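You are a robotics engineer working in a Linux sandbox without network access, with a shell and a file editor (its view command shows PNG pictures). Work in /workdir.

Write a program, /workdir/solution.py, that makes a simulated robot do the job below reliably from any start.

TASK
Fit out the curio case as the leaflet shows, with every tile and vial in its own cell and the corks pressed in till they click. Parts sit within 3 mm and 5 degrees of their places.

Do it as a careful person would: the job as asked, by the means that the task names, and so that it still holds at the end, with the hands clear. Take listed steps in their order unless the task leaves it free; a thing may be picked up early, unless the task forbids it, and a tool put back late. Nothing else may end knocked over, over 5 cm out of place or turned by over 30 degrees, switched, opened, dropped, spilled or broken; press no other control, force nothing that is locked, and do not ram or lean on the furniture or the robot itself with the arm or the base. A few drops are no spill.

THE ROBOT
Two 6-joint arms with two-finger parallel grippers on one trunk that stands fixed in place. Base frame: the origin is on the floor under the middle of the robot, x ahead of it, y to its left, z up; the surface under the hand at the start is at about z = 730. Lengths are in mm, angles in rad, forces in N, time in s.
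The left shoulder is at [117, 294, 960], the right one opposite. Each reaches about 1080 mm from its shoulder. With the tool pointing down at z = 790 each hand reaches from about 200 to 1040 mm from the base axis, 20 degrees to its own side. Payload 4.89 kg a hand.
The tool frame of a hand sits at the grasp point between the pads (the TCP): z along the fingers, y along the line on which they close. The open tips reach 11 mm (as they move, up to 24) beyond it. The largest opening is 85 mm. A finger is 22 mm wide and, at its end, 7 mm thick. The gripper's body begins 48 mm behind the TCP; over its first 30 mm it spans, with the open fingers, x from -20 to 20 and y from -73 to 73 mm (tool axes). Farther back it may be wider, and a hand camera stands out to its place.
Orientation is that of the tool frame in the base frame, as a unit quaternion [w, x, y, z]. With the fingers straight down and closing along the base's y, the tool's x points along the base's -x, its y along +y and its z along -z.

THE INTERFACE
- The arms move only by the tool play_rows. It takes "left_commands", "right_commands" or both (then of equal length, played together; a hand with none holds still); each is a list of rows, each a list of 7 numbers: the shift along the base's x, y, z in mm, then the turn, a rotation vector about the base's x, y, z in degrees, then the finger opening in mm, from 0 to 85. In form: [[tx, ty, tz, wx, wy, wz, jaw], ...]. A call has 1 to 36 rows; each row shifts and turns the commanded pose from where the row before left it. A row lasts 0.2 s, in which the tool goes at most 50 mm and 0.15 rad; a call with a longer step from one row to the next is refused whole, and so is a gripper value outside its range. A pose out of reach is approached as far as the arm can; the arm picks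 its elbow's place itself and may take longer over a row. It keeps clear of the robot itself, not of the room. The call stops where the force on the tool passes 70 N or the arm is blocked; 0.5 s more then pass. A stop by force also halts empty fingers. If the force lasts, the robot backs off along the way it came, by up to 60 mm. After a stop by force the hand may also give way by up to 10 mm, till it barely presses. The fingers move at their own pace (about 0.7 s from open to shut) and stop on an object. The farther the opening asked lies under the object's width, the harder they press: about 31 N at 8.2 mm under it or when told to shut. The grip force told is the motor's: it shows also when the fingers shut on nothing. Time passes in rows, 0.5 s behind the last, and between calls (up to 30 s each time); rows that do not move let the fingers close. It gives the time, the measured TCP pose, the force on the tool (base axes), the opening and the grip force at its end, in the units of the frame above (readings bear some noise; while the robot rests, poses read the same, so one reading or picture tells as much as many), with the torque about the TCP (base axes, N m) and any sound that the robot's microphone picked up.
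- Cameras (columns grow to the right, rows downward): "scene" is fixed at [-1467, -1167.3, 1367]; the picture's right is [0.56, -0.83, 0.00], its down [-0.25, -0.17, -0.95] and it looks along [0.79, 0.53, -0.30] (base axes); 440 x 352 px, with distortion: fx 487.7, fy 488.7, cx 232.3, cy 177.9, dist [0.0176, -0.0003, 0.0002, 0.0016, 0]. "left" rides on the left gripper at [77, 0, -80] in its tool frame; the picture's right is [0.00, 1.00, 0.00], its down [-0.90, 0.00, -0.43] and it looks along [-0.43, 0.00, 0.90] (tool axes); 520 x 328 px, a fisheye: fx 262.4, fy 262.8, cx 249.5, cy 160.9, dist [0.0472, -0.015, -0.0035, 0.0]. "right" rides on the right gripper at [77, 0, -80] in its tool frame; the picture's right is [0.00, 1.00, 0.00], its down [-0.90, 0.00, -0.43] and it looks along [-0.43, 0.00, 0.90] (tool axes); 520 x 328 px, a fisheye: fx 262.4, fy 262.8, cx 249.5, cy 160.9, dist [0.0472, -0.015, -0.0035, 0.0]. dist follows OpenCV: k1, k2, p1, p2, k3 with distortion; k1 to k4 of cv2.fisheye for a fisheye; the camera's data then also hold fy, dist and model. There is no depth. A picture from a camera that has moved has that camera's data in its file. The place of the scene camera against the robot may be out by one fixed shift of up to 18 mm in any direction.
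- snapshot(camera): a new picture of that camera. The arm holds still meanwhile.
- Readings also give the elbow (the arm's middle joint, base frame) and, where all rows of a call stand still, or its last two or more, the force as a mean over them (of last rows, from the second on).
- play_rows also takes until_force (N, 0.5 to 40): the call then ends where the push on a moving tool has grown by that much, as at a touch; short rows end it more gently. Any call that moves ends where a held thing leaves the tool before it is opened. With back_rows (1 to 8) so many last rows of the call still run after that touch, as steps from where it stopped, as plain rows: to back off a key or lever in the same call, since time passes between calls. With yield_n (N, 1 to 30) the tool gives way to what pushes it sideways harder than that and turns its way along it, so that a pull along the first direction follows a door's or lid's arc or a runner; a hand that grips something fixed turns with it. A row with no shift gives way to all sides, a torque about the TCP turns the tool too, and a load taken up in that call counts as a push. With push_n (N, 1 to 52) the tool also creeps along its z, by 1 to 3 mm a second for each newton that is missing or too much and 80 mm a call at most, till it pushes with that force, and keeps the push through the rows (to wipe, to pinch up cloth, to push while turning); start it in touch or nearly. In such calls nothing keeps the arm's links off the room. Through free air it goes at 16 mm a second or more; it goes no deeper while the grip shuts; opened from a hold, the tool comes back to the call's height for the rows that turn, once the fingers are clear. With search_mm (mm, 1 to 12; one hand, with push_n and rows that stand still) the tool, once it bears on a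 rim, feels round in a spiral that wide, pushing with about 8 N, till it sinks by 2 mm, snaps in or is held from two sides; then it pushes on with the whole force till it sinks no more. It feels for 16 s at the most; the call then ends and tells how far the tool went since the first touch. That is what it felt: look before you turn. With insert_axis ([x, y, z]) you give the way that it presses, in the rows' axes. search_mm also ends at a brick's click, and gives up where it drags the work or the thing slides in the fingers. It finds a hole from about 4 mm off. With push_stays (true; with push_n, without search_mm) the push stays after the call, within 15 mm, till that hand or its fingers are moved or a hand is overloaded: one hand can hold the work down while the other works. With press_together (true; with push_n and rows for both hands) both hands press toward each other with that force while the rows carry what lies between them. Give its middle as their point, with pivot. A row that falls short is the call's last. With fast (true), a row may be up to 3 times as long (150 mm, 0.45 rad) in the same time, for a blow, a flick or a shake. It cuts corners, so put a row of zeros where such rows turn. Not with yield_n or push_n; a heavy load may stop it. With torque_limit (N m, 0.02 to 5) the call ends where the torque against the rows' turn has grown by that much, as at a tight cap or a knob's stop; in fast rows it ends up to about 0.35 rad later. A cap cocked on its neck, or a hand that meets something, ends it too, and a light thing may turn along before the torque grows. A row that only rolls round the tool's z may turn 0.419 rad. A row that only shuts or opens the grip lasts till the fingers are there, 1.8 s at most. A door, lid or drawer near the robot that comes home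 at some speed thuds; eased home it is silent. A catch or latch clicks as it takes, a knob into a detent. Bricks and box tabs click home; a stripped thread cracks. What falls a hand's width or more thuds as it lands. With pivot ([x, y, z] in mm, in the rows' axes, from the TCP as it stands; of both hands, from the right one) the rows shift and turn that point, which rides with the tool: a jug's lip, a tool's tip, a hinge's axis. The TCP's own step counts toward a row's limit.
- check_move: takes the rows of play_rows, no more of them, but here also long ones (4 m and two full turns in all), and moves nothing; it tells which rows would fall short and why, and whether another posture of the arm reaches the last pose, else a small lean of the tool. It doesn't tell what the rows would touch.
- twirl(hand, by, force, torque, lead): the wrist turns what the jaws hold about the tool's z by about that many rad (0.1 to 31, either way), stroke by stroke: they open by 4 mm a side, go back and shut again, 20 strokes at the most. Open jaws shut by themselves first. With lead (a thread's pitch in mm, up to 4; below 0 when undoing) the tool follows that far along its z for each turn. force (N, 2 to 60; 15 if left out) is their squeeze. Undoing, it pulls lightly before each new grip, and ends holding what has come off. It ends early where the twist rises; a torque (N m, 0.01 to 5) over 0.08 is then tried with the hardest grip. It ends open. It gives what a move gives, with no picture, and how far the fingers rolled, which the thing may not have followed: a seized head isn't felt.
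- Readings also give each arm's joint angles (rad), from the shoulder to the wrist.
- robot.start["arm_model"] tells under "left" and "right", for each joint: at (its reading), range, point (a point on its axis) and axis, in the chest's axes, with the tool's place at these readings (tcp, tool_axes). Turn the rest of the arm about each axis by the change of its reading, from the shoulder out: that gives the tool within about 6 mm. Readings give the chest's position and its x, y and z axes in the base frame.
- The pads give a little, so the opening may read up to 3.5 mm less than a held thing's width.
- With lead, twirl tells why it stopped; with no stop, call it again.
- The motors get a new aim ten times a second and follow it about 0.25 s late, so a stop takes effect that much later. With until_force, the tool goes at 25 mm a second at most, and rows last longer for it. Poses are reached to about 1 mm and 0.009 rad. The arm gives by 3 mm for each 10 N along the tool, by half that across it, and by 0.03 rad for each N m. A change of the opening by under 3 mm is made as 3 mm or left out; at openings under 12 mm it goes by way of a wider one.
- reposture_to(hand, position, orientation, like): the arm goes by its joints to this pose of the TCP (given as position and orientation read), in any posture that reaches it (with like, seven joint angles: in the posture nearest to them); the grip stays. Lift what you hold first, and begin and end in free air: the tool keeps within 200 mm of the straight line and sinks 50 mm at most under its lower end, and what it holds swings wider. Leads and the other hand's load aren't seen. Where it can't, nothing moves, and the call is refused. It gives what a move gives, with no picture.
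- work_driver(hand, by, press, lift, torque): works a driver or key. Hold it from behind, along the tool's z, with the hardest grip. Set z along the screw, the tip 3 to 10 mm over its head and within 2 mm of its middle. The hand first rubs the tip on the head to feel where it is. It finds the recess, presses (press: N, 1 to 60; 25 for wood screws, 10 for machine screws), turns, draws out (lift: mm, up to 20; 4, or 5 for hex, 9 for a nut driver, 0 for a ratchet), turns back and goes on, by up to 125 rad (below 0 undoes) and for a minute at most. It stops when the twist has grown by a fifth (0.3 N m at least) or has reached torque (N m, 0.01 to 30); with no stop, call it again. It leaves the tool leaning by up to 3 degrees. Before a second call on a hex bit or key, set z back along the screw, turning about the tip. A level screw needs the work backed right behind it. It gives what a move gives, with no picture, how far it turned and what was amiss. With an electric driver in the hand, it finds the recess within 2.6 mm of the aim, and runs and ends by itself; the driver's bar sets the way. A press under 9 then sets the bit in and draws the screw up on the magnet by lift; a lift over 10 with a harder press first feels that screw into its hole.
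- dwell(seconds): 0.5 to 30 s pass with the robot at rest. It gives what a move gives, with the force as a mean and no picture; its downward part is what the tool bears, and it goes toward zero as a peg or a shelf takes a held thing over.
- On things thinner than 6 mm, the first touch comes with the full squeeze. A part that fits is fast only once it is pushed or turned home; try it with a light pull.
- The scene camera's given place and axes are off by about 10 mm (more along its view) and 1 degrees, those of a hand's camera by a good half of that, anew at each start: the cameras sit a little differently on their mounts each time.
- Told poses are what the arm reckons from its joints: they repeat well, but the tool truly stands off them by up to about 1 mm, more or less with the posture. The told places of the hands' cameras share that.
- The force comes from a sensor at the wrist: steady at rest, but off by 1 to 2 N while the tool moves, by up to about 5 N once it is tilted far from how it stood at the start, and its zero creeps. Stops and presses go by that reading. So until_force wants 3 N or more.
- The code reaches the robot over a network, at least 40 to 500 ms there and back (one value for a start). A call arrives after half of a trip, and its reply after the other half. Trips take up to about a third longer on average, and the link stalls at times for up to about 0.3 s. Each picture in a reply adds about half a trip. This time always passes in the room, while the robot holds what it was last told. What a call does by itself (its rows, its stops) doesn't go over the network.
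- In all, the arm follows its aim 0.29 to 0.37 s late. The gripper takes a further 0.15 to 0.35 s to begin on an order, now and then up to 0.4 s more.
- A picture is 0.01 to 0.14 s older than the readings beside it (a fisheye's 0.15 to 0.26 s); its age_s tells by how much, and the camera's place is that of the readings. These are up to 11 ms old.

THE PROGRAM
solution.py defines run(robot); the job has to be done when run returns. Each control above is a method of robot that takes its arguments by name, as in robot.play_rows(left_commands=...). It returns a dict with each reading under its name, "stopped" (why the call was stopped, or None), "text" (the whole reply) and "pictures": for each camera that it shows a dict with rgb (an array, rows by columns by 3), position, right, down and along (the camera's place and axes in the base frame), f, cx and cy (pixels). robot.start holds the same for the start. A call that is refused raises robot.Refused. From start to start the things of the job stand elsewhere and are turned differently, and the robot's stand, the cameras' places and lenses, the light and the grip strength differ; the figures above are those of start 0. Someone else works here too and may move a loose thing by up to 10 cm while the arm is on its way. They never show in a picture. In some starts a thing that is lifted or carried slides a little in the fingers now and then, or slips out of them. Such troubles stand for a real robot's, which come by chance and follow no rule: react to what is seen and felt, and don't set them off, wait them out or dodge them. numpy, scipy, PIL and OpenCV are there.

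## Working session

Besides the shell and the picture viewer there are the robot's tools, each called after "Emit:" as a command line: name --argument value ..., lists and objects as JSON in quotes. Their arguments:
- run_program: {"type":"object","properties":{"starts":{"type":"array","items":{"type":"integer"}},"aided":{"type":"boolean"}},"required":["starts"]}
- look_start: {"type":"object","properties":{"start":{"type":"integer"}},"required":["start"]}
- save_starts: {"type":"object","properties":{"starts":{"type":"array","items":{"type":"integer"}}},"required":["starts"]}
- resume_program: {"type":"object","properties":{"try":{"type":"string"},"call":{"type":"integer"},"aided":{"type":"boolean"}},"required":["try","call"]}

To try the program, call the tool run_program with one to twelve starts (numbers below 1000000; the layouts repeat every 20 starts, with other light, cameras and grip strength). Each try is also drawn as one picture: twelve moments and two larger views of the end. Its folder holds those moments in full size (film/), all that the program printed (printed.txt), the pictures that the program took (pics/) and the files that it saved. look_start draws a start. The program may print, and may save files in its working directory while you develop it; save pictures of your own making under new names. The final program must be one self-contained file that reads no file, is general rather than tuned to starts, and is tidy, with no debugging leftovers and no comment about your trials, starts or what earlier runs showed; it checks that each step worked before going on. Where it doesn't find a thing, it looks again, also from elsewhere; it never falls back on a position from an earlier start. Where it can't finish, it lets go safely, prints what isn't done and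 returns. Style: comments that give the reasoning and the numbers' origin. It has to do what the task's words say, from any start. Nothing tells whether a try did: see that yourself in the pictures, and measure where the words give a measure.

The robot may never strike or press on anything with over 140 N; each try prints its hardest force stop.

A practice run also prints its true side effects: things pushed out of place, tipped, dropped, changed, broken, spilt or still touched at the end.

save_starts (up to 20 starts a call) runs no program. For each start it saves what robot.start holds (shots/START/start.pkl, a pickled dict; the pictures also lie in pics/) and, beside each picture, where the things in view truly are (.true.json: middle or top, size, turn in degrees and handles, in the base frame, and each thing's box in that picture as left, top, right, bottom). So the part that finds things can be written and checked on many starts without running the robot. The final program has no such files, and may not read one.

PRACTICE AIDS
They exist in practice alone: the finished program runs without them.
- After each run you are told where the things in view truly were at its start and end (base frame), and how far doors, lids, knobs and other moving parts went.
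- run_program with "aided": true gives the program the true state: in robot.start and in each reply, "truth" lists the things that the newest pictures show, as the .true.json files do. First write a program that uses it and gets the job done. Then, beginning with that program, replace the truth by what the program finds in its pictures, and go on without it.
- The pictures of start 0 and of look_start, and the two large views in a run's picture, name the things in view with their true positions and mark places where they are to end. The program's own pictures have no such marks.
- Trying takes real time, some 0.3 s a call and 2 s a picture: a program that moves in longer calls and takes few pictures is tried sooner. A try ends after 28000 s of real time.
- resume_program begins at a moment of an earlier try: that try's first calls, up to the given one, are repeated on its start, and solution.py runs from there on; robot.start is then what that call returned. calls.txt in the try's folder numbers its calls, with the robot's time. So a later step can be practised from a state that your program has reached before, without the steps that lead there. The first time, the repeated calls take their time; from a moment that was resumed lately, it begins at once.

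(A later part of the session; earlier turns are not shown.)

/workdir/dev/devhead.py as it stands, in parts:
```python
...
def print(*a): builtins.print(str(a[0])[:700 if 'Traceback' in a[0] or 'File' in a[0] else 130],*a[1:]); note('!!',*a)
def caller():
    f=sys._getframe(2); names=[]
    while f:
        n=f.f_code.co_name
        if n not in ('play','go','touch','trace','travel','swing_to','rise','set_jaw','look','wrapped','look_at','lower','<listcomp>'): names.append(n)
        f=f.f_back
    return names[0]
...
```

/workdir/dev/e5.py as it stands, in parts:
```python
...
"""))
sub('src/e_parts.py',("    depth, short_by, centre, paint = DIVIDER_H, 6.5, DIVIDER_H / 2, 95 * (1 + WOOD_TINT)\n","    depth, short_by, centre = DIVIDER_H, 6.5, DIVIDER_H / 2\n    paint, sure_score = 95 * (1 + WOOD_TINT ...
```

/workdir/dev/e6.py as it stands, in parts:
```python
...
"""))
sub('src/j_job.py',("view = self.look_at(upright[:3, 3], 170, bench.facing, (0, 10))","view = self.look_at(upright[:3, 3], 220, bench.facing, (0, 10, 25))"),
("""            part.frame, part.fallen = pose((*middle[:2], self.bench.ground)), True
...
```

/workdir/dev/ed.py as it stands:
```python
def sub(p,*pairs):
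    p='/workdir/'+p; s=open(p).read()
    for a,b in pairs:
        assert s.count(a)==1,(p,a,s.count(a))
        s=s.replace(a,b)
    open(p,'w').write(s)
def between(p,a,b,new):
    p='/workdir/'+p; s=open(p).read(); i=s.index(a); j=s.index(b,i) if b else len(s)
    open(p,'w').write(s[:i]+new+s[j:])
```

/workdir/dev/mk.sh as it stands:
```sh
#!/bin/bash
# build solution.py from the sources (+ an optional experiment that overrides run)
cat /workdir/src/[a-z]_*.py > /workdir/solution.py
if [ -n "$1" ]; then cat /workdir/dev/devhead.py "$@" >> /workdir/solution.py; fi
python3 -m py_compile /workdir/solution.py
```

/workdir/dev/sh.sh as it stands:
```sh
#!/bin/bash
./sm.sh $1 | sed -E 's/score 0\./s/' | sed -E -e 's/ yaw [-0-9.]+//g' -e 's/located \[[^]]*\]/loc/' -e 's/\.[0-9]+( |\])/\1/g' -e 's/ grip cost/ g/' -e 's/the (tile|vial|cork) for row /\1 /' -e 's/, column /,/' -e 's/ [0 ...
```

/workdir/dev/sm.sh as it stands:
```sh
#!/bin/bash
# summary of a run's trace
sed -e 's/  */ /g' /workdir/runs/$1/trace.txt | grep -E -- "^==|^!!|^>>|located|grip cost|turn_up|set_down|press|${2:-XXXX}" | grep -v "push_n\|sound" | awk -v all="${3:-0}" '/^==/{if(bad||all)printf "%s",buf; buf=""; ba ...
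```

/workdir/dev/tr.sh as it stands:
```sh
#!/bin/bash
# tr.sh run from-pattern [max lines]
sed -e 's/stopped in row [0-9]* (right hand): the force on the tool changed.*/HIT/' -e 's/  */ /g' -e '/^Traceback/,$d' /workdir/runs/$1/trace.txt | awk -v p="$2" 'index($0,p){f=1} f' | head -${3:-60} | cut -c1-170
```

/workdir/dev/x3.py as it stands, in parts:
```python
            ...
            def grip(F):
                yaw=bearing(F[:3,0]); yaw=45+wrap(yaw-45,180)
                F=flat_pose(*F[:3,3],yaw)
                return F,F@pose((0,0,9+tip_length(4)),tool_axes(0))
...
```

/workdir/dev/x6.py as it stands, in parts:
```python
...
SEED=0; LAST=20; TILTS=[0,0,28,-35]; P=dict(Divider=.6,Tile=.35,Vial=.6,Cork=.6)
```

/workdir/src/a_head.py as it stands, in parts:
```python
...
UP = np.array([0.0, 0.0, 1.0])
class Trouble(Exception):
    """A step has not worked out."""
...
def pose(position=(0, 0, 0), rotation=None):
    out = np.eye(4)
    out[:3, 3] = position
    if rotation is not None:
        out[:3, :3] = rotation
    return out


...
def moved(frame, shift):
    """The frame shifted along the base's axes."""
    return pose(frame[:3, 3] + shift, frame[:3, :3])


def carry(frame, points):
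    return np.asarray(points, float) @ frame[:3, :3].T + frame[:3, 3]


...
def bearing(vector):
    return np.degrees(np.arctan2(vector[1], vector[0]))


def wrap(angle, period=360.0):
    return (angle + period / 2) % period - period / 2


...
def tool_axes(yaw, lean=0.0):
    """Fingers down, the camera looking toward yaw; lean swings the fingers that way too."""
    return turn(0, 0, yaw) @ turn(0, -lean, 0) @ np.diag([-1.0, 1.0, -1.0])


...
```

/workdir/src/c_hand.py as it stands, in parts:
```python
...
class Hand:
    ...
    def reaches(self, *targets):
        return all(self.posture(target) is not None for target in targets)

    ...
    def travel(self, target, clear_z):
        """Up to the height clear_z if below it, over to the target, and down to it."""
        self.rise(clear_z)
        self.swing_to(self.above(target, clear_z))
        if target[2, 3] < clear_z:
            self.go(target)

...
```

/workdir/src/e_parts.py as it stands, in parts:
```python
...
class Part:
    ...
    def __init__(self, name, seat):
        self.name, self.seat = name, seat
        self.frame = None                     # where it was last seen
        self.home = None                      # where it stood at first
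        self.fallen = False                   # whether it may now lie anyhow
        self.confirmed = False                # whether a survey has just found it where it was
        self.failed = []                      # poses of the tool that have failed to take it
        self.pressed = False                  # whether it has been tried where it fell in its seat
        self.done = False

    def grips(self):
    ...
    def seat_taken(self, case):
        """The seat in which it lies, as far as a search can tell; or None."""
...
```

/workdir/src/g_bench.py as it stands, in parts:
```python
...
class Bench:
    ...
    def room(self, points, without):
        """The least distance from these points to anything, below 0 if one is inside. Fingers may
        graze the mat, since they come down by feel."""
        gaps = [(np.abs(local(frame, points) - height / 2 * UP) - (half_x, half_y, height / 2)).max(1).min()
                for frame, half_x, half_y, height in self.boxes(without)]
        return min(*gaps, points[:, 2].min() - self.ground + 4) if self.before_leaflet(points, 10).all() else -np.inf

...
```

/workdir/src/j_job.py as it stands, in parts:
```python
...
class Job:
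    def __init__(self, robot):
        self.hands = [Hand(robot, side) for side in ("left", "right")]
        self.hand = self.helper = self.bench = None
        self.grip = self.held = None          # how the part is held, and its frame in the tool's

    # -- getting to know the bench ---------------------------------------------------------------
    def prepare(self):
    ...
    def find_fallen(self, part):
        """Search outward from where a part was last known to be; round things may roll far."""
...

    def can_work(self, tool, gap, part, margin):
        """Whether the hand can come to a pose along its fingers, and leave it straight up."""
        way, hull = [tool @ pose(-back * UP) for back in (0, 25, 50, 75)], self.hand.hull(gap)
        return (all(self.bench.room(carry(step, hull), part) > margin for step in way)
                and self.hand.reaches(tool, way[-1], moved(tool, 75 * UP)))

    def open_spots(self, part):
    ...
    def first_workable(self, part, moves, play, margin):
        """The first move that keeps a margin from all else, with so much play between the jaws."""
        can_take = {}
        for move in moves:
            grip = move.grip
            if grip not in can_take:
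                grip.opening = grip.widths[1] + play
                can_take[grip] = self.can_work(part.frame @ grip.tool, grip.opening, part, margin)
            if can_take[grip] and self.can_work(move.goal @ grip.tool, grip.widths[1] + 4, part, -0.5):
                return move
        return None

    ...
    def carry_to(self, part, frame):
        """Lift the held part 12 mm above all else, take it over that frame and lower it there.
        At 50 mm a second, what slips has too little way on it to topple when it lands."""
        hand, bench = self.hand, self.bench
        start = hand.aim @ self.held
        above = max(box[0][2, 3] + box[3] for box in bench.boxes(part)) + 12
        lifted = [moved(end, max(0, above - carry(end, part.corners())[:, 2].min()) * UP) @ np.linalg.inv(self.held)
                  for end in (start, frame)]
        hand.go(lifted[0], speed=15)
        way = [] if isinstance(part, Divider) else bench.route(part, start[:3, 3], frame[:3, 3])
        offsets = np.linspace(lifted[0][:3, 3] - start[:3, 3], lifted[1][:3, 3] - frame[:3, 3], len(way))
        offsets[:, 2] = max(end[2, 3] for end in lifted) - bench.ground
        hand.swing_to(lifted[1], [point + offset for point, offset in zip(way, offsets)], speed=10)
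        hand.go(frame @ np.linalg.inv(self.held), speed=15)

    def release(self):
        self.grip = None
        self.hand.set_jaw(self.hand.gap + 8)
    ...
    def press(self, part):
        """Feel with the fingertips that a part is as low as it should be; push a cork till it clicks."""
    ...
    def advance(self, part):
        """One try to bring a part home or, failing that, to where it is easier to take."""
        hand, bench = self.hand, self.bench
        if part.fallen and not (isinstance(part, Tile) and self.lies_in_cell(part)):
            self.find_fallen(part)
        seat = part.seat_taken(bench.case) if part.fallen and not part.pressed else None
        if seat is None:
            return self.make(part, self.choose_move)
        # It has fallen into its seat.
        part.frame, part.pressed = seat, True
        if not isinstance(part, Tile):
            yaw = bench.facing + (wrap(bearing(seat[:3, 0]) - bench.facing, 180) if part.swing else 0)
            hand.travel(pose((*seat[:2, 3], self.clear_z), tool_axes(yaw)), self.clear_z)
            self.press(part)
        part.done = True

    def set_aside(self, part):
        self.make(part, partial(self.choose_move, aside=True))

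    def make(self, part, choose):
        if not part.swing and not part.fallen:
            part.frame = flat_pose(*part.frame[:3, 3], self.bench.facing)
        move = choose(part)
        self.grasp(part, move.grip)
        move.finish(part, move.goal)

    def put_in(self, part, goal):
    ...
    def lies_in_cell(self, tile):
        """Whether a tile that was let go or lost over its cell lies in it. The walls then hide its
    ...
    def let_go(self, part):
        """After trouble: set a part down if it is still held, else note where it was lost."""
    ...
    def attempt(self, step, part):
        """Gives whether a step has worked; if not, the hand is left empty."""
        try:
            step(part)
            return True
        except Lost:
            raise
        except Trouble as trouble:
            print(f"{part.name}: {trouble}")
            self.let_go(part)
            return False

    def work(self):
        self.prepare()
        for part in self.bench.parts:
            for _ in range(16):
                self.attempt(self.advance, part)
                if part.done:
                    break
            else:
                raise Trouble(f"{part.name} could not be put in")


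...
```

```bash
cd /workdir/dev; ./tr.sh 029_start0 "709.8 r" 400 | grep -v "look_round\| look " | cut -c1-110 | head -190 | awk 'NR<50 || NR>120'
```

```text
 709.8 r play2 uvz[244.66 773.57 814.9 ] gap 4.0 F[ 0.4 -0.6 -0.3] until=4 HIT 
!! a short divider: its end came down on the wall
 711.0 r play2 uvz[244.94 772.58 815.3 ] gap 4.0 F[ 0.5 -0.3 -0.2] 
 723.6 r play2 uvz[147.29 780.01 779.4 ] gap 4.0 F[ 0.1 0.1 -0.6] until=4 HIT 
 726.2 r play2 uvz[147.29 780.01 779.5 ] gap 12.0 F[ 0.1 -0.1 -0.4] 
== a short divider
 located [147.64 776.91 739.78] yaw 135.24 tilt 0.60 mid [147.54 776.93 749.78] score 0.87
 fit [146.93 776.76 740.57] yaw -44.87 tilt 0.00 share 0.94
 grip cost 0 w6+12 lean 0>0 cam -45>-45 put [235.12 805.48 751.07] yaw -44.99 tilt 0.00 0.7s
 fit [146.91 776.64 740.57] yaw -44.90 tilt 0.00 share 0.98
 fit [146.98 776.6 740.57] yaw -44.82 tilt 0.00 share 0.94
 795.3 r play2 uvz[146.94 776.69 773.8 ] gap 18.8 F[ 0.4 -0.2 0.1] until=5 
 798.0 r play2 uvz[146.94 776.69 773.7 ] gap 4.0 F[ 0.3 -0.1 0.2] 
 809.9 r play2 uvz[183.56 804.26 800.6 ] gap 4.0 F[ 0.6 -0.1 1.4] until=10 HIT 
 814.0 r play2 uvz[243.95 796.77 814.3 ] gap 4.0 F[ 0.2 -0.5 -0.5] until=4 HIT 
 821.1 r play2 uvz[182.86 791.82 801. ] gap 4.0 F[1.1 0.1 1.2] until=10 HIT 
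 825.2 r play2 uvz[244.59 784.68 815.3 ] gap 4.0 F[ 0.3 -0.3 -0.3] until=4 HIT 
 832.5 r play2 uvz[183.78 780.15 801.4 ] gap 4.0 F[ 0.4 -0.4 1.6] until=10 HIT 
 836.7 r play2 uvz[244.87 774.35 817.3 ] gap 4.0 F[-0.1 -0.3 -0.1] until=4 HIT 
!! a short divider: its end came down on the wall
 837.8 r play2 uvz[245.01 774.07 817.3 ] gap 4.0 F[-0.2 -0.3 -0.1] 
 850.4 r play2 uvz[147.43 763.04 783.4 ] gap 4.0 F[ 0.6 -0.6 0.4] until=4 HIT 
 852.8 r play2 uvz[147.43 763.04 783.4 ] gap 12.0 F[ 0.3 -0.5 -0.4] 
== a short divider
 located [147.29 757.63 740.68] yaw 134.96 tilt 0.65 mid [147.27 757.51 750.67] score 0.87
 fit [147.33 757.43 740.57] yaw -45.22 tilt 0.00 share 0.97
 grip cost 0 w6+12 lean 0>0 cam -45>-45 put [235.12 805.48 751.07] yaw -44.99 tilt 0.00 0.6s
 fit [147.04 757.17 740.57] yaw -45.36 tilt 0.00 share 0.97
 fit [147.21 757.54 740.57] yaw -45.14 tilt 0.00 share 0.97
 923.2 r play2 uvz[147.01 757.66 773.9 ] gap 18.4 F[0.6 0.1 0.5] until=5 
 926.0 r play2 uvz[147.01 757.66 773.9 ] gap 4.0 F[0.6 0.1 0.6] 
 938.2 r play2 uvz[183.64 805.04 800.8 ] gap 4.0 F[ 0.5 -0.4 1.4] until=10 HIT 
 942.2 r play2 uvz[244.87 796.27 814.4 ] gap 4.0 F[ 0.1 -0.5 -0.9] until=4 HIT 
 949.4 r play2 uvz[183. 792.24 801.2 ] gap 4.0 F[0.2 0.1 1.7] until=10 HIT 
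 953.5 r play2 uvz[243.81 785.03 815.6 ] gap 4.0 F[ 0.3 -0.1 -0.2] until=4 HIT 
 960.7 r play2 uvz[183.14 780.5 801.6 ] gap 4.0 F[0.3 0. 2.2] until=10 HIT 
 964.7 r play2 uvz[244.23 774.71 817.6 ] gap 4.0 F[ 0.1 -0.3 -0.6] until=4 HIT 
!! a short divider: its end came down on the wall
 965.9 r play2 uvz[244.52 774.28 817.8 ] gap 4.0 F[ 0.3 -0.4 -0.7] 
 978.5 r play2 uvz[147.36 762.97 782.8 ] gap 4.0 F[0.1 0.2 0.3] until=4 HIT 
 981.0 r play2 uvz[147.36 762.97 782.8 ] gap 12.0 F[ 0.1 0.1 -0.1] 
== a short divider
 located [147.46 756.83 740.54] yaw -45.10 tilt 0.69 mid [147.44 756.71 750.54] score 0.85
 fit [146.88 757.97 740.57] yaw -45.41 tilt 0.00 share 0.97
 grip cost 0 w6+12 lean 0>0 cam -45>-45 put [235.12 805.48 751.07] yaw -44.99 tilt 0.00 0.7s
 fit [147.19 757.56 740.57] yaw -45.18 tilt 0.00 share 0.98
 fit [147.18 757.44 740.57] yaw -45.40 tilt 0.00 share 0.98
 1051.0 r play2 uvz[147.71 757.38 774. ] gap 17.7 F[0.8 0.4 0.2] until=5 
 1054.0 r play2 uvz[147.64 757.45 773.9 ] gap 4.0 F[0.9 0.4 0.2] 
 1561.5 r play2 uvz[146.94 756.18 774.4 ] gap 4.0 F[0.5 0.5 0.6] 
 1573.7 r play2 uvz[184.06 805.47 801.4 ] gap 4.0 F[0.5 0.5 1.4] until=10 HIT 
 1577.6 r play2 uvz[244.16 797.26 816.1 ] gap 4.0 F[-0.1 0.4 -0.7] until=4 HIT 
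 1584.7 r play2 uvz[183.56 792.67 801.8 ] gap 4.0 F[0.3 0. 1.3] until=10 HIT 
 1588.7 r play2 uvz[244.73 784.25 817.6 ] gap 4.0 F[-0. 0.4 -0.5] until=4 HIT 
 1595.9 r play2 uvz[183.28 781.21 801.9 ] gap 4.0 F[1.1 0.4 1.3] until=10 HIT 
 1599.8 r play2 uvz[244.23 775.27 815.1 ] gap 4.0 F[ 0.1 0.4 -0.2] until=4 
 1603.7 r play2 uvz[244.45 822.58 814.7 ] gap 4.0 F[ 0.4 -0. -0.6] until=4 
!! a short divider: its end did not meet the wall
 1604.9 r play2 uvz[244.45 822.44 814.8 ] gap 4.0 F[ 0.4 0.1 -0.6] 
 1617.9 r play2 uvz[146.94 763.82 787.7 ] gap 4.0 F[ 0.4 0.3 -0.4] until=4 HIT 
 1620.4 r play2 uvz[146.87 763.89 787.7 ] gap 12.0 F[ 0.3 0.4 -0.3] 
== a short divider
 located [148.36 756.95 739.97] yaw 134.63 tilt 0.71 mid [148.24 756.91 749.97] score 0.87
 fit [147.82 757.7 740.57] yaw -45.68 tilt 0.00 share 0.98
 grip cost 0 w6+12 lean 0>0 cam -46>-45 put [235.12 805.48 751.07] yaw -44.99 tilt 0.00 0.7s
 fit [147.98 757.26 740.57] yaw -45.52 tilt 0.00 share 0.97
 fit [148. 757.42 740.57] yaw -45.71 tilt 0.00 share 0.97
 1689.1 r play2 uvz[147.93 757.45 773.8 ] gap 18.4 F[1.1 0.7 0.5] until=5 
 1691.8 r play2 uvz[147.93 757.45 773.7 ] gap 4.0 F[1.2 0.7 0.4] 
 1704.0 r play2 uvz[184.06 807.02 797.8 ] gap 4.0 F[1.6 0.3 1.5] until=10 HIT 
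 1708.0 r play2 uvz[243.6 799.67 806.9 ] gap 4.0 F[ 0.3 0. -0.6] until=4 
 1709.9 r play2 uvz[244.8 809.5 806.4] gap 4.0 F[ 0.5 -0.8 -0.7] until=4 HIT 
 1717.2 r play2 uvz[235.18 807.94 800. ] gap 4.0 F[ 1.3 -0. -0.3] until=25 
 1718.4 r play2 uvz[235.25 809.14 800.2 ] gap 4.0 F[ 1.1 -1. -0.1] until=4 HIT 
 1724.8 r play2 uvz[235.54 806.46 793.6 ] gap 4.0 F[ 0.4 -0.8 0.2] until=25 
 1731.1 r play2 uvz[235.61 806.38 784.1 ] gap 4.0 F[0.7 0. 0.1] until=25 
 1733.7 r play2 uvz[235.61 806.38 784.1 ] gap 12.0 F[0.8 0.6 0.2] 
 1737.6 r play2 uvz[235.18 806.24 814.1 ] gap 0.0 F[ 0.9 0.3 -0.1] 
 1741.7 r play2 uvz[235.61 805.68 788.8 ] gap 0.0 F[0.8 0.5 2. ] until=8 HIT 
== a short divider
 grip cost 0 w6+12 lean 0>0 cam 45>-45 put [285.12 805.47 751.07] yaw 135.01 tilt 0.00 0.6s
 fit [ 23.49 760.78 740.57] yaw -135.12 tilt 0.00 share 0.78
 fit [ 23.13 760.75 740.57] yaw -134.99 tilt 0.00 share 0.87
 1756.9 r play2 uvz[ 23.05 760.71 773.5 ] gap 18.1 F[0.8 0.3 0.6] until=5 
 1759.6 r play2 uvz[ 23.05 760.56 773.5 ] gap 4.0 F[ 0.7 -0.3 0.6] 
 1776.2 r play2 uvz[386.86 805.61 797.5 ] gap 4.0 F[0.7 0.3 1.3] until=10 HIT 
 1781.3 r play2 uvz[275.91 812.75 806.8 ] gap 4.0 F[1. 1.1 0.5] until=4 
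 1783.3 r play2 uvz[275.42 800.66 808. ] gap 4.0 F[1.3 2.4 0.8] until=4 HIT 
 1790.6 r play2 uvz[285.11 802.85 798.5 ] gap 4.0 F[ 1.1 0.8 -0. ] until=25 
 1791.8 r play2 uvz[285.53 801.72 799.1 ] gap 4.0 F[ 1.4 2.4 -0.1] until=4 HIT 
 1798.2 r play2 uvz[285.32 804.33 792.9 ] gap 4.0 F[ 1.2 1.2 -0.2] until=25 
 1804.5 r play2 uvz[284.82 804.26 783.5 ] gap 4.0 F[1. 1.4 0.2] until=25 
 1806.9 r play2 uvz[284.82 804.26 783.5 ] gap 12.0 F[0.7 0.8 0.2] 
 1810.7 r play2 uvz[285.03 804.48 813.5 ] gap 0.0 F[ 0.8 0.6 -0.4] 
 1814.8 r play2 uvz[285.25 805.39 788.9 ] gap 0.0 F[0.8 0.6 1.6] until=8 HIT 
== a short divider
 grip cost 0 w6+12 lean 0>0 cam 45>-45 put [335.12 805.46 751.07] yaw 135.01 tilt 0.00 0.6s
 fit [ 22.92 834.84 740.57] yaw -135.05 tilt 0.00 share 0.88
 fit [ 23.06 834.49 740.57] yaw -135.01 tilt 0.00 share 0.80
 1830.4 r play2 uvz[ 22.63 834.53 774.1 ] gap 18.1 F[0.7 0.6 0.4] until=5 
 1833.0 r play2 uvz[ 22.63 834.39 773.9 ] gap 4.0 F[0.6 0.7 0.3] 
>> injected drop [387.57 804.33 819.9 ] 0
 1851.3 r play2 uvz[388.34 804.69 852.3 ] gap 0.0 F[ 0.9 0.6 -0.2] 
!! a short divider: INJECTED
 1852.5 r play2 uvz[388.34 804.69 852.3 ] gap 0.0 F[ 0.9 0.6 -0.1] 
 1855.0 r play2 uvz[388.34 804.69 852.3 ] gap 8.0 F[ 0.9 0.6 -0.1] 
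== a short divider
 located [364.01 806.95 764.53] yaw 134.73 tilt 3.41 mid [364.6 807. 774.51] score 0.48
 located [364.71 806.3 765.23] yaw -45.16 tilt 0.65 mid [364.83 806.29 775.23] score 0.57
 grip cost 0 w6+12 lean 1>0 cam -45>-45 put [335.12 805.46 751.07] yaw 135.01 tilt 0.00 0.6s
 1968.0 r play2 uvz[365.08 806.88 798.8 ] gap 18.1 F[0.8 1.1 0.7] until=5 
 1970.5 r play2 uvz[365.01 806.81 798.9 ] gap 4.0 F[0.7 1. 0.9] 
 1981.2 r play2 uvz[386.86 805.04 798.7 ] gap 4.0 F[0.8 0.9 1.6] until=10 HIT 
 1985.2 r play2 uvz[326.97 812.47 808.1 ] gap 4.0 F[0.7 1.6 1.3] until=4 
 1987.1 r play2 uvz[326.05 801.65 807.8 ] gap 4.0 F[1.2 2.9 1. ] until=4 HIT 
 1994.3 r play2 uvz[335.03 804.69 801.2 ] gap 4.0 F[0.6 0.5 0.7] until=25 
 1995.6 r play2 uvz[335.59 802.71 801.1 ] gap 4.0 F[ 0.9 2.2 -0.1] until=4 HIT 
 2002.0 r play2 uvz[335.17 805.25 794.4 ] gap 4.0 F[1.6 2.3 0.3] until=25 
 2008.3 r play2 uvz[335.52 805.18 784.7 ] gap 4.0 F[0.3 1.3 0.4] until=25 
```

```bash
cd /workdir/dev; cat show.py | head -40; python3 show.py 029_start0 40,41,50,52,53,54 3 1
```

```text
import pickle, sys, numpy as np, cv2
from PIL import Image
def show(imgs,out,cols=2,scale=1.5,rot=True,labels=None):
    t=[]
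    for i,im in enumerate(imgs):
        im=np.asarray(im)
        if im.dtype!=np.uint8: im=np.clip(im,0,255).astype(np.uint8)
        if im.ndim==2: im=np.dstack([im]*3)
        if rot: im=im[::-1,::-1]
        im=cv2.resize(np.ascontiguousarray(im),None,fx=scale,fy=scale,interpolation=cv2.INTER_CUBIC)
        cv2.putText(im,str(labels[i] if labels else i),(5,22),0,.7,(255,0,255),2)
        t.append(im)
    H=max(x.shape[0] for x in t); Wd=max(x.shape[1] for x in t)
    t=[np.pad(x,((0,H-x.shape[0]),(0,Wd-x.shape[1]),(0,0))) for x in t]
    while len(t)%cols: t.append(np.zeros_like(t[0]))
    Image.fromarray(np.vstack([np.hstack(t[i:i+cols]) for i in range(0,len(t),cols)])).save(out)
if __name__=='__main__':
    pics=pickle.load(open(f'/workdir/runs/{sys.argv[1]}/log.pkl','rb'))['pics']
    idx=[int(x) for x in sys.argv[2].split(',')]
    show([pics[i]['rgb'] for i in idx],'/workdir/pics/v.png',cols=int(sys.argv[3]),scale=float(sys.argv[4]),labels=idx)
```

View /workdir/pics/v.png

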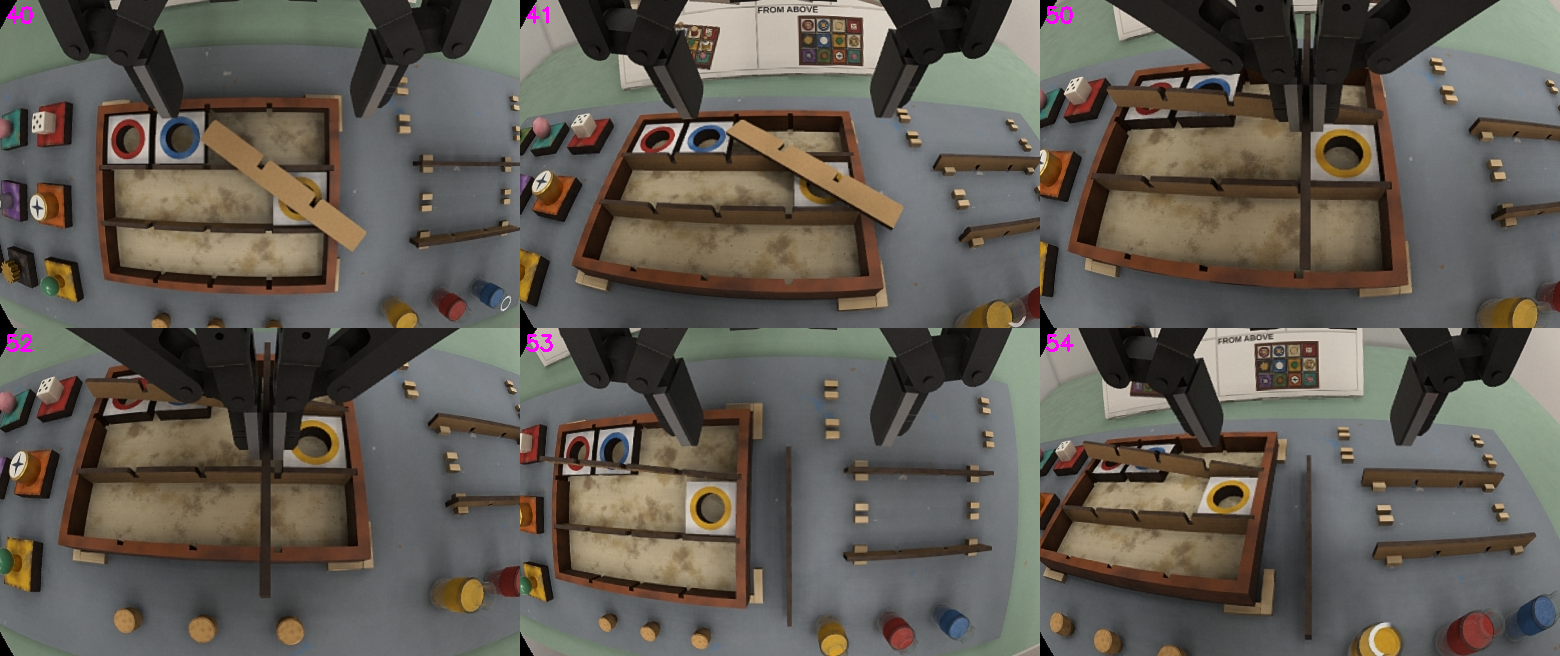

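```bash
cd /workdir/dev; sed -i "s/'lower','<listcomp>'/'lower','play2','<listcomp>'/" devhead.py; for s in 1 2 3 4 5; do echo "## $s"; ./sh.sh 029_start$s; done
```

```text
## 1
== a long divider| g 0 w6+12 lean 0>0 cam 45>45 put [285 829 750] tilt 0|>> injected drop [257 837 837. ] 0
== a long divider| loc tilt 11 mid [188 857 774] s66| loc tilt 12 mid [190. 857 774] s73| g 0 w6+12 lean 12>0 cam 44>45 put [285 829 750] tilt 0
== a long divider| g 0 w6+12 lean 0>0 cam 45>45 put [285 779 750] tilt 0|>> injected drop [296 788 812 ] 0
== a long divider| loc tilt 1 mid [299 788 771 ] s62| g 0 w6+12 lean 2>0 cam 44>45 put [285 779 750] tilt 0
== a short divider| g 0 w6+12 lean 0>0 cam 45>-45 put [235 804 750] tilt 0|>> injected drop [159 815 861 ] 28
== a short divider| loc tilt 80 mid [ 79 860 748] s86| loc tilt 92 mid [ 80 861 748] s88| g 50 w22+12 lean 5>25 cam 38>125 tur [150 820 914 ] tilt 65
== a short divider| g 0 w6+12 lean 0>0 cam 45>-45 put [335 804 750] tilt 0|!! Stopped: end of test. Not done: tile 1,4, the tile for row 1, column 3, the tile for row 2, column 3, the tile for ro|
## 2
== a long divider| g 0 w6+12 lean 0>0 cam 45>45 put [285 829 750] tilt 0|!! a long divider: it slipped out of the fingers
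== a long divider| loc tilt 2 mid [ 23 871 754] s84| g 0 w6+12 lean 3>0 cam 44>45 put [285 829 750] tilt 0
== a long divider| g 0 w6+12 lean 0>0 cam 44>45 put [285 779 750] tilt 0|>> injected drop [285 778 862 ] 28
== a long divider| loc tilt 98 mid [281 844 765] s61| loc tilt 89 mid [281 844 765] s65| g 50 w22+4 lean 1>25 cam 43>125 tur [164 819 919] tilt 115|!! a long divider: the fingers did not shut on it
== a long divider| loc tilt 86 mid [281 852 765] s69| g 150 w22+4 lean 4>25 cam -137>125 tur [155 766 910] tilt 65|!! a long divider: it slipped out of the fingers
== a long divider| loc tilt 89 mid [278 905 761] s79| g 100 w22+12 lean 17>25 cam -72>125 tur [154 766 914 ] tilt 65
== a short divider| g 0 w6+12 lean 0>0 cam 45>-45 put [235 803 750] tilt 0|>> injected drop [235 802 837 ] 0
== a short divider| loc tilt 85 mid [239 798 768] s57| loc tilt 91 mid [238 798 768] s57| g 0 w22+12 lean 5>25 cam -37>125 tur [163 800 923] tilt 115
== a short divider| g 0 w6+12 lean 0>0 cam 45>-45 put [285 804 750] tilt 0|>> injected drop [184 801 819 ] 0
== a short divider| loc tilt 3 mid [183 802 774] s60| g 0 w6+12 lean 4>0 cam -46>-45 put [285 804 750] tilt 0
== a short divider| g 0 w6+12 lean 0>0 cam 45>-45 put [335 804 750] tilt 0|>> injected drop [335 806 837 ] 0
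== a short divider| loc tilt 90 mid [308 809 764 ] s52| loc tilt 96 mid [307 809 763] s55| g 150 w22+4 lean 7>25 cam 142>119 tur [ 58 790 919] tilt 115|!! a short divider: it slipped out of the fingers
== a short divider| loc tilt 95 mid [318 810 765] s52| loc tilt 91 mid [318 810 765] s51| g 0 w22+12 lean 6>25 cam -41>125 tur [145 809 914 ] tilt 65|!! Stopped: end of test. Not done: tile 1,4, the tile for row 1, column 3, the tile for row 2, column 3, the tile for ro|
## 3
== a short divider| g 0 w6+12 lean 0>0 cam 45>-45 put [235 805 750] tilt 0|!! a short divider: it slipped out of the fingers
== a short divider| loc tilt 0 mid [ 23 834 750 ] s77| g 0 w6+12 lean 0>0 cam 45>-45 put [235 805 750] tilt 0
== a short divider| g 0 w6+12 lean 0>0 cam 45>-45 put [285 805 750] tilt 0|>> injected drop [183 804 820 ] 0
== a short divider| loc tilt 1 mid [182 804 774] s68| g 0 w6+12 lean 2>0 cam -45>-45 put [285 805 750] tilt 0
== a short divider| g 0 w6+12 lean 0>0 cam 45>-45 put [335 805 750] tilt 0|>> injected drop [258 803 838 ] 0
== a short divider| loc tilt 9 mid [186 801 774] s61| loc tilt 2 mid [186 803 773] s63| g 0 w6+12 lean 2>0 cam -1>-45 put [335 805 750] tilt 0|!! Stopped: end of test. Not done: tile 1,4, the tile for row 1, column 3, the tile for row 2, column 3, the tile for ro|
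## 4
== a long divider| g 0 w6+12 lean 0>0 cam 45>45 put [285 830 750] tilt 0|>> injected drop [285 831 837 ] 0
== a long divider| loc tilt 3 mid [246 837 772] s71| g 0 w6+12 lean 3>0 cam 45>45 put [285 830 750] tilt 0|!! a long divider: it slipped out of the fingers
== a long divider| loc tilt 2 mid [246 838 772] s68| g 0 w6+12 lean 2>0 cam 45>45 put [285 830 750] tilt 0
== a short divider| g 0 w6+12 lean 0>0 cam 45>-45 put [235 805 750] tilt 0|>> injected drop [226 803 862 ] 28
== a short divider| loc tilt 13 mid [159 803 767] s62| loc tilt 13 mid [158 803 767] s69| g 0 w6+12 lean 14>0 cam -2>-45 put [235 805 750] tilt 0
== a short divider| g 0 w6+12 lean 0>0 cam 45>-45 put [335 804 750] tilt 0|>> injected drop [286 807 837 ] 0
== a short divider| loc tilt 70 mid [203 816 768 ] s60| loc tilt 93 mid [201 817 767] s62| g 150 w22+12 lean 4>25 cam -17>119 tur [ 35 786 910] tilt 65|!! a short divider: the fingers did not shut on it
== a short divider| loc tilt 94 mid [205 815 768] s57| loc tilt 92 mid [205 815 767] s59| g 100 w22+12 lean 3>25 cam -18>119 tur [ 34 785 914 ] tilt 65|!! Stopped: end of test. Not done: tile 1,4, the tile for row 1, column 3, the tile for row 2, column 3, the tile for ro|
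## 5
== a long divider| g 0 w6+12 lean 0>0 cam 45>45 put [285 781 750] tilt 0|>> injected drop [285 729 820 ] 0
== a long divider| loc tilt 1 mid [285 737 775] s65| g 0 w6+12 lean 1>0 cam 43>45 put [285 781 750] tilt 0
== a short divider| g 0 w6+12 lean 0>0 cam 45>-45 put [235 806 750] tilt 0|>> injected drop [ 23 798 837 ] 0
== a short divider| loc tilt 1 mid [ 22 797 749] s80| g 0 w6+12 lean 0>0 cam 45>-45 put [235 806 750] tilt 0
== a short divider| g 0 w6+12 lean 0>0 cam 45>-45 put [285 806 750] tilt 0|>> injected drop [284 805 862 ] 28
== a short divider| loc tilt 11 mid [289 821 773] s60| loc tilt 11 mid [289 820 773] s61| g 0 w6+12 lean 11>0 cam -39>-45 put [285 806 750] tilt 0
== a short divider| g 0 w6+12 lean 0>0 cam 45>-45 put [335 806 750] tilt 0|!! Stopped: end of test. Not done: tile 1,4, the tile for row 1, column 3, the tile for row 2, column 3, the tile for ro|
```

```bash
cd /workdir/dev; python3 - <<'E'
from ed import *
sub('src/j_job.py',
("""    def can_work(self, tool, gap, part, margin):
        \"\"\"Whether the hand can come to a pose along its fingers, and leave it straight up.\"\"\"
        way, hull = [tool @ pose(-back * UP) for back in (0, 25, 50, 75)], self.hand.hull(gap)
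        return (all(self.bench.room(carry(step, hull), part) > margin for step in way)
                and self.hand.reaches(tool, way[-1], moved(tool, 75 * UP)))
""","""    def can_work(self, tool, gaps, part, margin):
        \"\"\"Whether the hand, at each of these openings, can come to a pose along its fingers; and
        whether it can leave it straight up.\"\"\"
        way = [tool @ pose(-back * UP) for back in (0, 25, 50, 75)]
        hull = np.vstack([self.hand.hull(gap) for gap in gaps])
        return (all(self.bench.room(carry(step, hull), part) > margin for step in way)
                and self.hand.reaches(tool, way[-1], moved(tool, 75 * UP)))
"""),
("""                can_take[grip] = self.can_work(part.frame @ grip.tool, grip.opening, part, margin)
            if can_take[grip] and self.can_work(move.goal @ grip.tool, grip.widths[1] + 4, part, -0.5):
""","""                # Nothing else may come between the jaws as they shut, either.
                can_take[grip] = self.can_work(part.frame @ grip.tool, (grip.opening, grip.widths[0]), part, margin)
            if can_take[grip] and self.can_work(move.goal @ grip.tool, [grip.widths[1] + 4], part, -0.5):
"""),
("""        hand, bench = self.hand, self.bench
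        if part.fallen and not (isinstance(part, Tile) and self.lies_in_cell(part)):
            self.find_fallen(part)
        seat = part.seat_taken(bench.case) if part.fallen and not part.pressed else None
        if seat is None:
            return self.make(part, self.choose_move)
        # It has fallen into its seat.
        part.frame, part.pressed = seat, True
        if not isinstance(part, Tile):
            yaw = bench.facing + (wrap(bearing(seat[:3, 0]) - bench.facing, 180) if part.swing else 0)
            hand.travel(pose((*seat[:2, 3], self.clear_z), tool_axes(yaw)), self.clear_z)
            self.press(part)
        part.done = True
""","""        if part.fallen and not (isinstance(part, Tile) and self.lies_in_cell(part)):
            self.find_fallen(part)
        if self.shaken and not part.fallen:
            # Whatever went wrong with one divider may have lifted another out of its slots.
            self.shaken = False
            for divider in self.bench.parts:
                if divider.done and isinstance(divider, Divider):
                    self.try_seat(divider, divider.frame)
        seat = part.seat_taken(self.bench.case) if part.fallen and not part.pressed else None
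        if seat is None:
            self.make(part, self.choose_move)
        else:
            self.try_seat(part, seat)

    def try_seat(self, part, seat):
        \"\"\"A part that seems to lie in its seat is done if it also feels so.\"\"\"
        part.frame, part.pressed, part.done = seat, True, False
        if not isinstance(part, Tile):
            yaw = self.bench.facing + (wrap(bearing(seat[:3, 0]) - self.bench.facing, 180) if part.swing else 0)
            self.hand.travel(pose((*seat[:2, 3], self.clear_z), tool_axes(yaw)), self.clear_z)
            self.press(part)
        part.done = True
"""),
("""            print(f"{part.name}: {trouble}")
            self.let_go(part)
""","""            print(f"{part.name}: {trouble}")
            self.shaken |= isinstance(part, Divider)
            self.let_go(part)
"""),
("""        for part in self.bench.parts:
            for _ in range(16):
                self.attempt(self.advance, part)
                if part.done:
                    break
            else:
                raise Trouble(f"{part.name} could not be put in")
""","""        while part := next((part for part in self.bench.parts if not part.done), None):
            part.tries += 1
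            if part.tries > 16:
                raise Trouble(f"{part.name} could not be put in")
            self.attempt(self.advance, part)
"""),
("""        self.grip = self.held = None          # how the part is held, and its frame in the tool's
""","""        self.grip = self.held = None          # how the part is held, and its frame in the tool's
        self.shaken = False                   # whether the dividers in the case need another check
"""))
sub('src/e_parts.py',("""        self.done = False
""","""        self.tries, self.done = 0, False
"""))
E
python3 --version; grep -n "fallen" ../src/*.py | cut -c1-150
```

```text
Python 3.13.15
../src/e_parts.py:36:        self.fallen = False                   # whether it may now lie anyhow
../src/e_parts.py:73:        self.fallen = True
../src/g_bench.py:57:        return [other for other in self.others(part) if not (other.done or other.fallen) and
../src/h_lost.py:2:# A part that has fallen may lie anyhow. Its pose is the one in which its shape best covers its
../src/j_job.py:147:        part.fallen = True
../src/j_job.py:151:        """The likeliest pose of a fallen part near a spot, and its score, from five sides."""
../src/j_job.py:161:    def find_fallen(self, part):
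../src/j_job.py:175:            raise Lost(f"{part.name} has fallen and is nowhere to be seen")
../src/j_job.py:183:                part.frame, part.fallen = frame, False
../src/j_job.py:211:        elif part.fallen or grip.cost:
../src/j_job.py:236:                    for spot, lack in spots for spin in (0, 180) if not part.fallen]
../src/j_job.py:241:            if (tilt > part.steady and abs(tilt - 90) > 16) if part.fallen else tilt > 1:
../src/j_job.py:253:                          if part.fallen and tilt <= part.steady or distance(spot[:3, 3], part.middle_point()) > 40]
../src/j_job.py:321:            if not part.fallen:
../src/j_job.py:326:            # Round a fallen part the fingertips may well meet what it lies on.
../src/j_job.py:327:            near = part.fallen and distance(hand.at, (part.frame @ grip.tool)[:3, 3]) < 8
../src/j_job.py:454:        if part.fallen and not (isinstance(part, Tile) and self.lies_in_cell(part)):
../src/j_job.py:455:            self.find_fallen(part)
../src/j_job.py:456:        if self.shaken and not part.fallen:
../src/j_job.py:462:        seat = part.seat_taken(self.bench.case) if part.fallen and not part.pressed else None
../src/j_job.py:481:        if not part.swing and not part.fallen:
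../src/j_job.py:490:        part.frame, part.fallen = seat, True
../src/j_job.py:521:                part.fallen = True
../src/j_job.py:528:            part.frame, part.fallen = moved(frame, (self.bench.ground - frame[2, 3]) * UP), True
```

```bash
cd /workdir/dev; python3 - <<'E'
from ed import *
between('src/j_job.py',"        if self.shaken and not part.fallen:","    def set_aside(self",'''        if self.shaken and not part.fallen:
            # Whatever went wrong with one divider may have lifted another out of its slots.
            self.shaken = False
            if not all(self.attempt(self.try_seat, other) for other in self.bench.parts
                       if other.done and isinstance(other, Divider)):
                return
        seat = part.seat_taken(self.bench.case) if part.fallen and not part.pressed else None
        if seat is None:
            self.make(part, self.choose_move)
        else:
            part.frame = seat
            self.try_seat(part)

    def try_seat(self, part):
        """A part that seems to lie in its seat is done if it also feels so."""
        part.pressed, part.done, facing_ = True, False, self.bench.facing
        if not isinstance(part, Tile):
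            yaw = facing_ + (wrap(bearing(part.frame[:3, 0]) - facing_, 180) if part.swing else 0)
            self.hand.travel(pose((*part.frame[:2, 3], self.clear_z), tool_axes(yaw)), self.clear_z)
            self.press(part)
        part.done = True

''')
E
cat > p2.py <<'E'
P.update(Divider=.6,Tile=0,Vial=0,Cork=0); LAST=6; SEED=3
E
cat > p3.py <<'E'
P.update(Divider=0.15,Tile=.4,Vial=.6,Cork=.6); SEED=11
E
./mk.sh x6.py p3.py
```

```text
(no output)
```

Emit:
run_program --starts '[6,7,8,9]'

```text
start 6: the program ran to its end; ended at 2443 s after 1143 calls; force stops 0; side effects: none; picture: runs/030_start6/film.png
truly, at the start (base frame, mm): short divider middle [554.0, -521.0, 751.0], turned -135.0 degrees; short divider middle [580.0, -547.0, 751.0], turned -135.0 degrees; short divider middle [606.0, -573.0, 751.0], turned -135.0 degrees; long divider middle [632.0, -599.0, 751.0], turned -135.0 degrees; long divider middle [659.0, -626.0, 751.0], turned -135.0 degrees; cream reel tile middle [940.0, -56.0, 762.0], turned -128.0 degrees; red die tile middle [948.0, -290.0, 758.0], turned -133.0 degrees; black cog tile middle [884.0, -113.0, 758.0], turned -138.0 degrees; blue knob tile middle [1001.0, -116.0, 762.0], turned -130.0 degrees; yellow marble tile middle [827.0, -169.0, 762.0], turned -135.0 degrees; purple thimble tile middle [944.0, -173.0, 760.0], turned -140.0 degrees; green acorn tile middle [1061.0, -176.0, 764.0], turned -132.0 degrees; orange compass tile middle [888.0, -229.0, 757.0], turned -137.0 degrees; teal bead tile middle [1004.0, -233.0, 761.0], turned -129.0 degrees; red pigment vial middle [523.0, -452.0, 767.0], turned -135.0 degrees; blue pigment vial middle [481.0, -495.0, 767.0], turned -135.0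 degrees
truly, at the end (base frame, mm): short divider middle [736.0, -403.0, 755.0], turned 135.0 degrees; short divider middle [771.0, -367.0, 755.0], turned 135.0 degrees; short divider middle [806.0, -332.0, 755.0], turned 135.0 degrees; long divider middle [753.0, -349.0, 755.0], turned -135.0 degrees; long divider middle [789.0, -385.0, 755.0], turned -135.0 degrees; cream reel tile middle [789.0, -420.0, 766.0], turned -135.0 degrees; red die tile middle [753.0, -455.0, 762.0], turned -45.0 degrees; black cog tile middle [824.0, -315.0, 762.0], turned -135.0 degrees; blue knob tile middle [789.0, -349.0, 766.0], turned -135.0 degrees; yellow marble tile middle [752.0, -385.0, 766.0], turned -135.0 degrees; purple thimble tile middle [788.0, -279.0, 764.0], turned -135.0 degrees; green acorn tile middle [753.0, -315.0, 768.0], turned -135.0 degrees; orange compass tile middle [719.0, -349.0, 761.0], turned -135.0 degrees; teal bead tile middle [684.0, -385.0, 765.0], turned -135.0 degrees; red pigment vial middle [860.0, -349.0, 771.0], turned -160.0 degrees; blue pigment vial middle [825.0, -385.0, 771.0], turned -135.0 degrees
the tile for row 1, column 4: INJECTED
the tile for row 1, column 4: it did not go into its cell
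the tile for row 2, column 2: INJECTED
the tile for row 3, column 1: INJECTED
the tile for row 3, column 1: it slipped out of the fingers
the vial for row 1, column 1: INJECTED
the vial for row 1, column 1: it slipped out of the fingers
the cork for row 2, column 4: it did not look to be where it had been seen
the cork for row 1, column 2: it did not look to be where it had been seen
the cork for row 1, column 2: it did not look to be where it had been seen
the cork for row 1, column 2: the fingers did not shut on it
the cork for row 1, column 2: it slipped out of the fingers
the cork for row 1, column 1: it slipped out of the fingers
the cork for row 1, column 1: it did not go into its hole
the cork for row 1, column 1: it slipped out of the fingers
The case is fitted out.

start 7: the program ran to its end; ended at 3488 s after 1429 calls; force stops 0; side effects: cur cork on the floor; picture: runs/030_start7/film.png
truly, at the start (base frame, mm): short divider middle [554.0, -521.0, 751.0], turned -135.0 degrees; short divider middle [580.0, -547.0, 751.0], turned -135.0 degrees; short divider middle [606.0, -573.0, 751.0], turned -135.0 degrees; long divider middle [632.0, -599.0, 751.0], turned -135.0 degrees; long divider middle [659.0, -626.0, 751.0], turned -135.0 degrees; cream reel tile middle [940.0, -56.0, 762.0], turned -128.0 degrees; red die tile middle [948.0, -290.0, 758.0], turned -133.0 degrees; black cog tile middle [884.0, -113.0, 758.0], turned -138.0 degrees; blue knob tile middle [1001.0, -116.0, 762.0], turned -130.0 degrees; yellow marble tile middle [827.0, -169.0, 762.0], turned -135.0 degrees; purple thimble tile middle [944.0, -173.0, 760.0], turned -140.0 degrees; green acorn tile middle [1061.0, -176.0, 764.0], turned -132.0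 degrees; orange compass tile middle [888.0, -229.0, 757.0], turned -137.0 degrees; teal bead tile middle [1004.0, -233.0, 761.0], turned -129.0 degrees; red pigment vial middle [523.0, -452.0, 767.0], turned -135.0 degrees; blue pigment vial middle [481.0, -495.0, 767.0], turned -135.0 degrees
truly, at the end (base frame, mm): short divider middle [736.0, -403.0, 755.0], turned 135.0 degrees; short divider middle [771.0, -367.0, 755.0], turned 135.0 degrees; short divider middle [806.0, -331.0, 755.0], turned 135.0 degrees; long divider middle [753.0, -350.0, 755.0], turned -135.0 degrees; long divider middle [789.0, -385.0, 755.0], turned -135.0 degrees; cream reel tile middle [790.0, -420.0, 766.0], turned -135.0 degrees; red die tile middle [754.0, -455.0, 762.0], turned -135.0 degrees; black cog tile middle [824.0, -315.0, 762.0], turned -135.0 degrees; blue knob tile middle [788.0, -350.0, 766.0], turned -135.0 degrees; yellow marble tile middle [753.0, -384.0, 766.0], turned -135.0 degrees; purple thimble tile middle [788.0, -279.0, 764.0], turned -135.0 degrees; green acorn tile middle [753.0, -314.0, 768.0], turned -135.0 degrees; orange compass tile middle [718.0, -351.0, 761.0], turned -135.0 degrees; teal bead tile middle [683.0, -385.0, 765.0], turned -135.0 degrees; red pigment vial middle [859.0, -350.0, 771.0], turned 146.0 degrees; blue pigment vial middle [825.0, -385.0, 771.0], turned -145.0 degrees
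the tile for row 3, column 4: INJECTED
the tile for row 3, column 3: INJECTED
the vial for row 2, column 4: INJECTED
the vial for row 1, column 2: INJECTED
the vial for row 1, column 1: INJECTED
the cork for row 2, column 4: INJECTED
the cork for row 1, column 1: it stands nowhere on the mat
Stopped: the cork for row 1, column 1 has fallen and is nowhere to be seen. Not done: the cork for row 1, column 1.

start 8: the program ran to its end; ended at 2665 s after 1149 calls; force stops 0; side effects: none; picture: runs/030_start8/film.png
truly, at the start (base frame, mm): short divider middle [554.0, -521.0, 751.0], turned -135.0 degrees; short divider middle [580.0, -547.0, 751.0], turned -135.0 degrees; short divider middle [606.0, -573.0, 751.0], turned -135.0 degrees; long divider middle [632.0, -599.0, 751.0], turned -135.0 degrees; long divider middle [659.0, -626.0, 751.0], turned -135.0 degrees; cream reel tile middle [940.0, -56.0, 762.0], turned -128.0 degrees; red die tile middle [948.0, -290.0, 758.0], turned -133.0 degrees; black cog tile middle [884.0, -113.0, 758.0], turned -138.0 degrees; blue knob tile middle [1001.0, -116.0, 762.0], turned -130.0 degrees; yellow marble tile middle [827.0, -169.0, 762.0], turned -135.0 degrees; purple thimble tile middle [944.0, -173.0, 760.0], turned -140.0 degrees; green acorn tile middle [1061.0, -176.0, 764.0], turned -132.0 degrees; orange compass tile middle [888.0, -229.0, 757.0], turned -137.0 degrees; teal bead tile middle [1004.0, -233.0, 761.0], turned -129.0 degrees; red pigment vial middle [523.0, -452.0, 767.0], turned -135.0 degrees; blue pigment vial middle [481.0, -495.0, 767.0], turned -135.0 degrees
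truly, at the end (base frame, mm): short divider middle [806.0, -332.0, 755.0], turned 135.0 degrees; short divider middle [771.0, -367.0, 755.0], turned 135.0 degrees; short divider middle [736.0, -403.0, 755.0], turned 135.0 degrees; long divider middle [789.0, -385.0, 755.0], turned -135.0 degrees; long divider middle [753.0, -350.0, 755.0], turned -135.0 degrees; cream reel tile middle [788.0, -420.0, 766.0], turned -135.0 degrees; red die tile middle [752.0, -456.0, 762.0], turned -135.0 degrees; black cog tile middle [824.0, -314.0, 762.0], turned -135.0 degrees; blue knob tile middle [788.0, -350.0, 766.0], turned -135.0 degrees; yellow marble tile middle [754.0, -386.0, 766.0], turned -135.0 degrees; purple thimble tile middle [789.0, -280.0, 764.0], turned -135.0 degrees; green acorn tile middle [754.0, -314.0, 768.0], turned -135.0 degrees; orange compass tile middle [718.0, -350.0, 761.0], turned -135.0 degrees; teal bead tile middle [683.0, -385.0, 765.0], turned -135.0 degrees; red pigment vial middle [860.0, -350.0, 771.0], turned -127.0 degrees; blue pigment vial middle [824.0, -385.0, 771.0], turned 108.0 degrees
a short divider: INJECTED
the tile for row 1, column 4: INJECTED
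the tile for row 2, column 1: INJECTED
the tile for row 3, column 2: INJECTED
the vial for row 1, column 2: INJECTED
the vial for row 1, column 1: INJECTED
the cork for row 1, column 2: INJECTED
the cork for row 1, column 1: INJECTED
The case is fitted out.

start 9: the program ran to its end; ended at 2527 s after 1067 calls; force stops 0; side effects: none; picture: runs/030_start9/film.png
truly, at the start (base frame, mm): short divider middle [554.0, -521.0, 751.0], turned -135.0 degrees; short divider middle [580.0, -547.0, 751.0], turned -135.0 degrees; short divider middle [606.0, -573.0, 751.0], turned -135.0 degrees; long divider middle [632.0, -599.0, 751.0], turned -135.0 degrees; long divider middle [659.0, -626.0, 751.0], turned -135.0 degrees; cream reel tile middle [940.0, -56.0, 762.0], turned -128.0 degrees; red die tile middle [948.0, -290.0, 758.0], turned -133.0 degrees; black cog tile middle [884.0, -113.0, 758.0], turned -138.0 degrees; blue knob tile middle [1001.0, -116.0, 762.0], turned -130.0 degrees; yellow marble tile middle [827.0, -169.0, 762.0], turned -135.0 degrees; purple thimble tile middle [944.0, -173.0, 760.0], turned -140.0 degrees; green acorn tile middle [1061.0, -176.0, 764.0], turned -132.0 degrees; orange compass tile middle [888.0, -229.0, 757.0], turned -137.0 degrees; teal bead tile middle [1004.0, -233.0, 761.0], turned -129.0 degrees; red pigment vial middle [523.0, -452.0, 767.0], turned -135.0 degrees; blue pigment vial middle [481.0, -495.0, 767.0], turned -135.0 degrees
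truly, at the end (base frame, mm): short divider middle [737.0, -403.0, 755.0], turned 135.0 degrees; short divider middle [772.0, -367.0, 755.0], turned 135.0 degrees; short divider middle [807.0, -332.0, 755.0], turned 135.0 degrees; long divider middle [790.0, -385.0, 755.0], turned -135.0 degrees; long divider middle [755.0, -350.0, 755.0], turned -135.0 degrees; cream reel tile middle [790.0, -420.0, 766.0], turned -135.0 degrees; red die tile middle [756.0, -455.0, 762.0], turned -135.0 degrees; black cog tile middle [825.0, -314.0, 762.0], turned -133.0 degrees; blue knob tile middle [789.0, -350.0, 766.0], turned -135.0 degrees; yellow marble tile middle [755.0, -385.0, 766.0], turned -135.0 degrees; purple thimble tile middle [790.0, -279.0, 764.0], turned -134.0 degrees; green acorn tile middle [754.0, -315.0, 768.0], turned -135.0 degrees; orange compass tile middle [719.0, -350.0, 761.0], turned -135.0 degrees; teal bead tile middle [685.0, -385.0, 765.0], turned -135.0 degrees; red pigment vial middle [861.0, -350.0, 771.0], turned -135.0 degrees; blue pigment vial middle [825.0, -384.0, 771.0], turned -144.0 degrees
a long divider: INJECTED
the tile for row 1, column 4: INJECTED
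the tile for row 1, column 3: INJECTED
the tile for row 2, column 2: INJECTED
the vial for row 1, column 2: INJECTED
the cork for row 1, column 2: INJECTED
the cork for row 1, column 2: the fingers met something
the cork for row 1, column 1: INJECTED
the cork for row 1, column 1: the arm stopped in row 5 (right hand): the arm was blocked (forearm on something outside); the comma
The case is fitted out.
```

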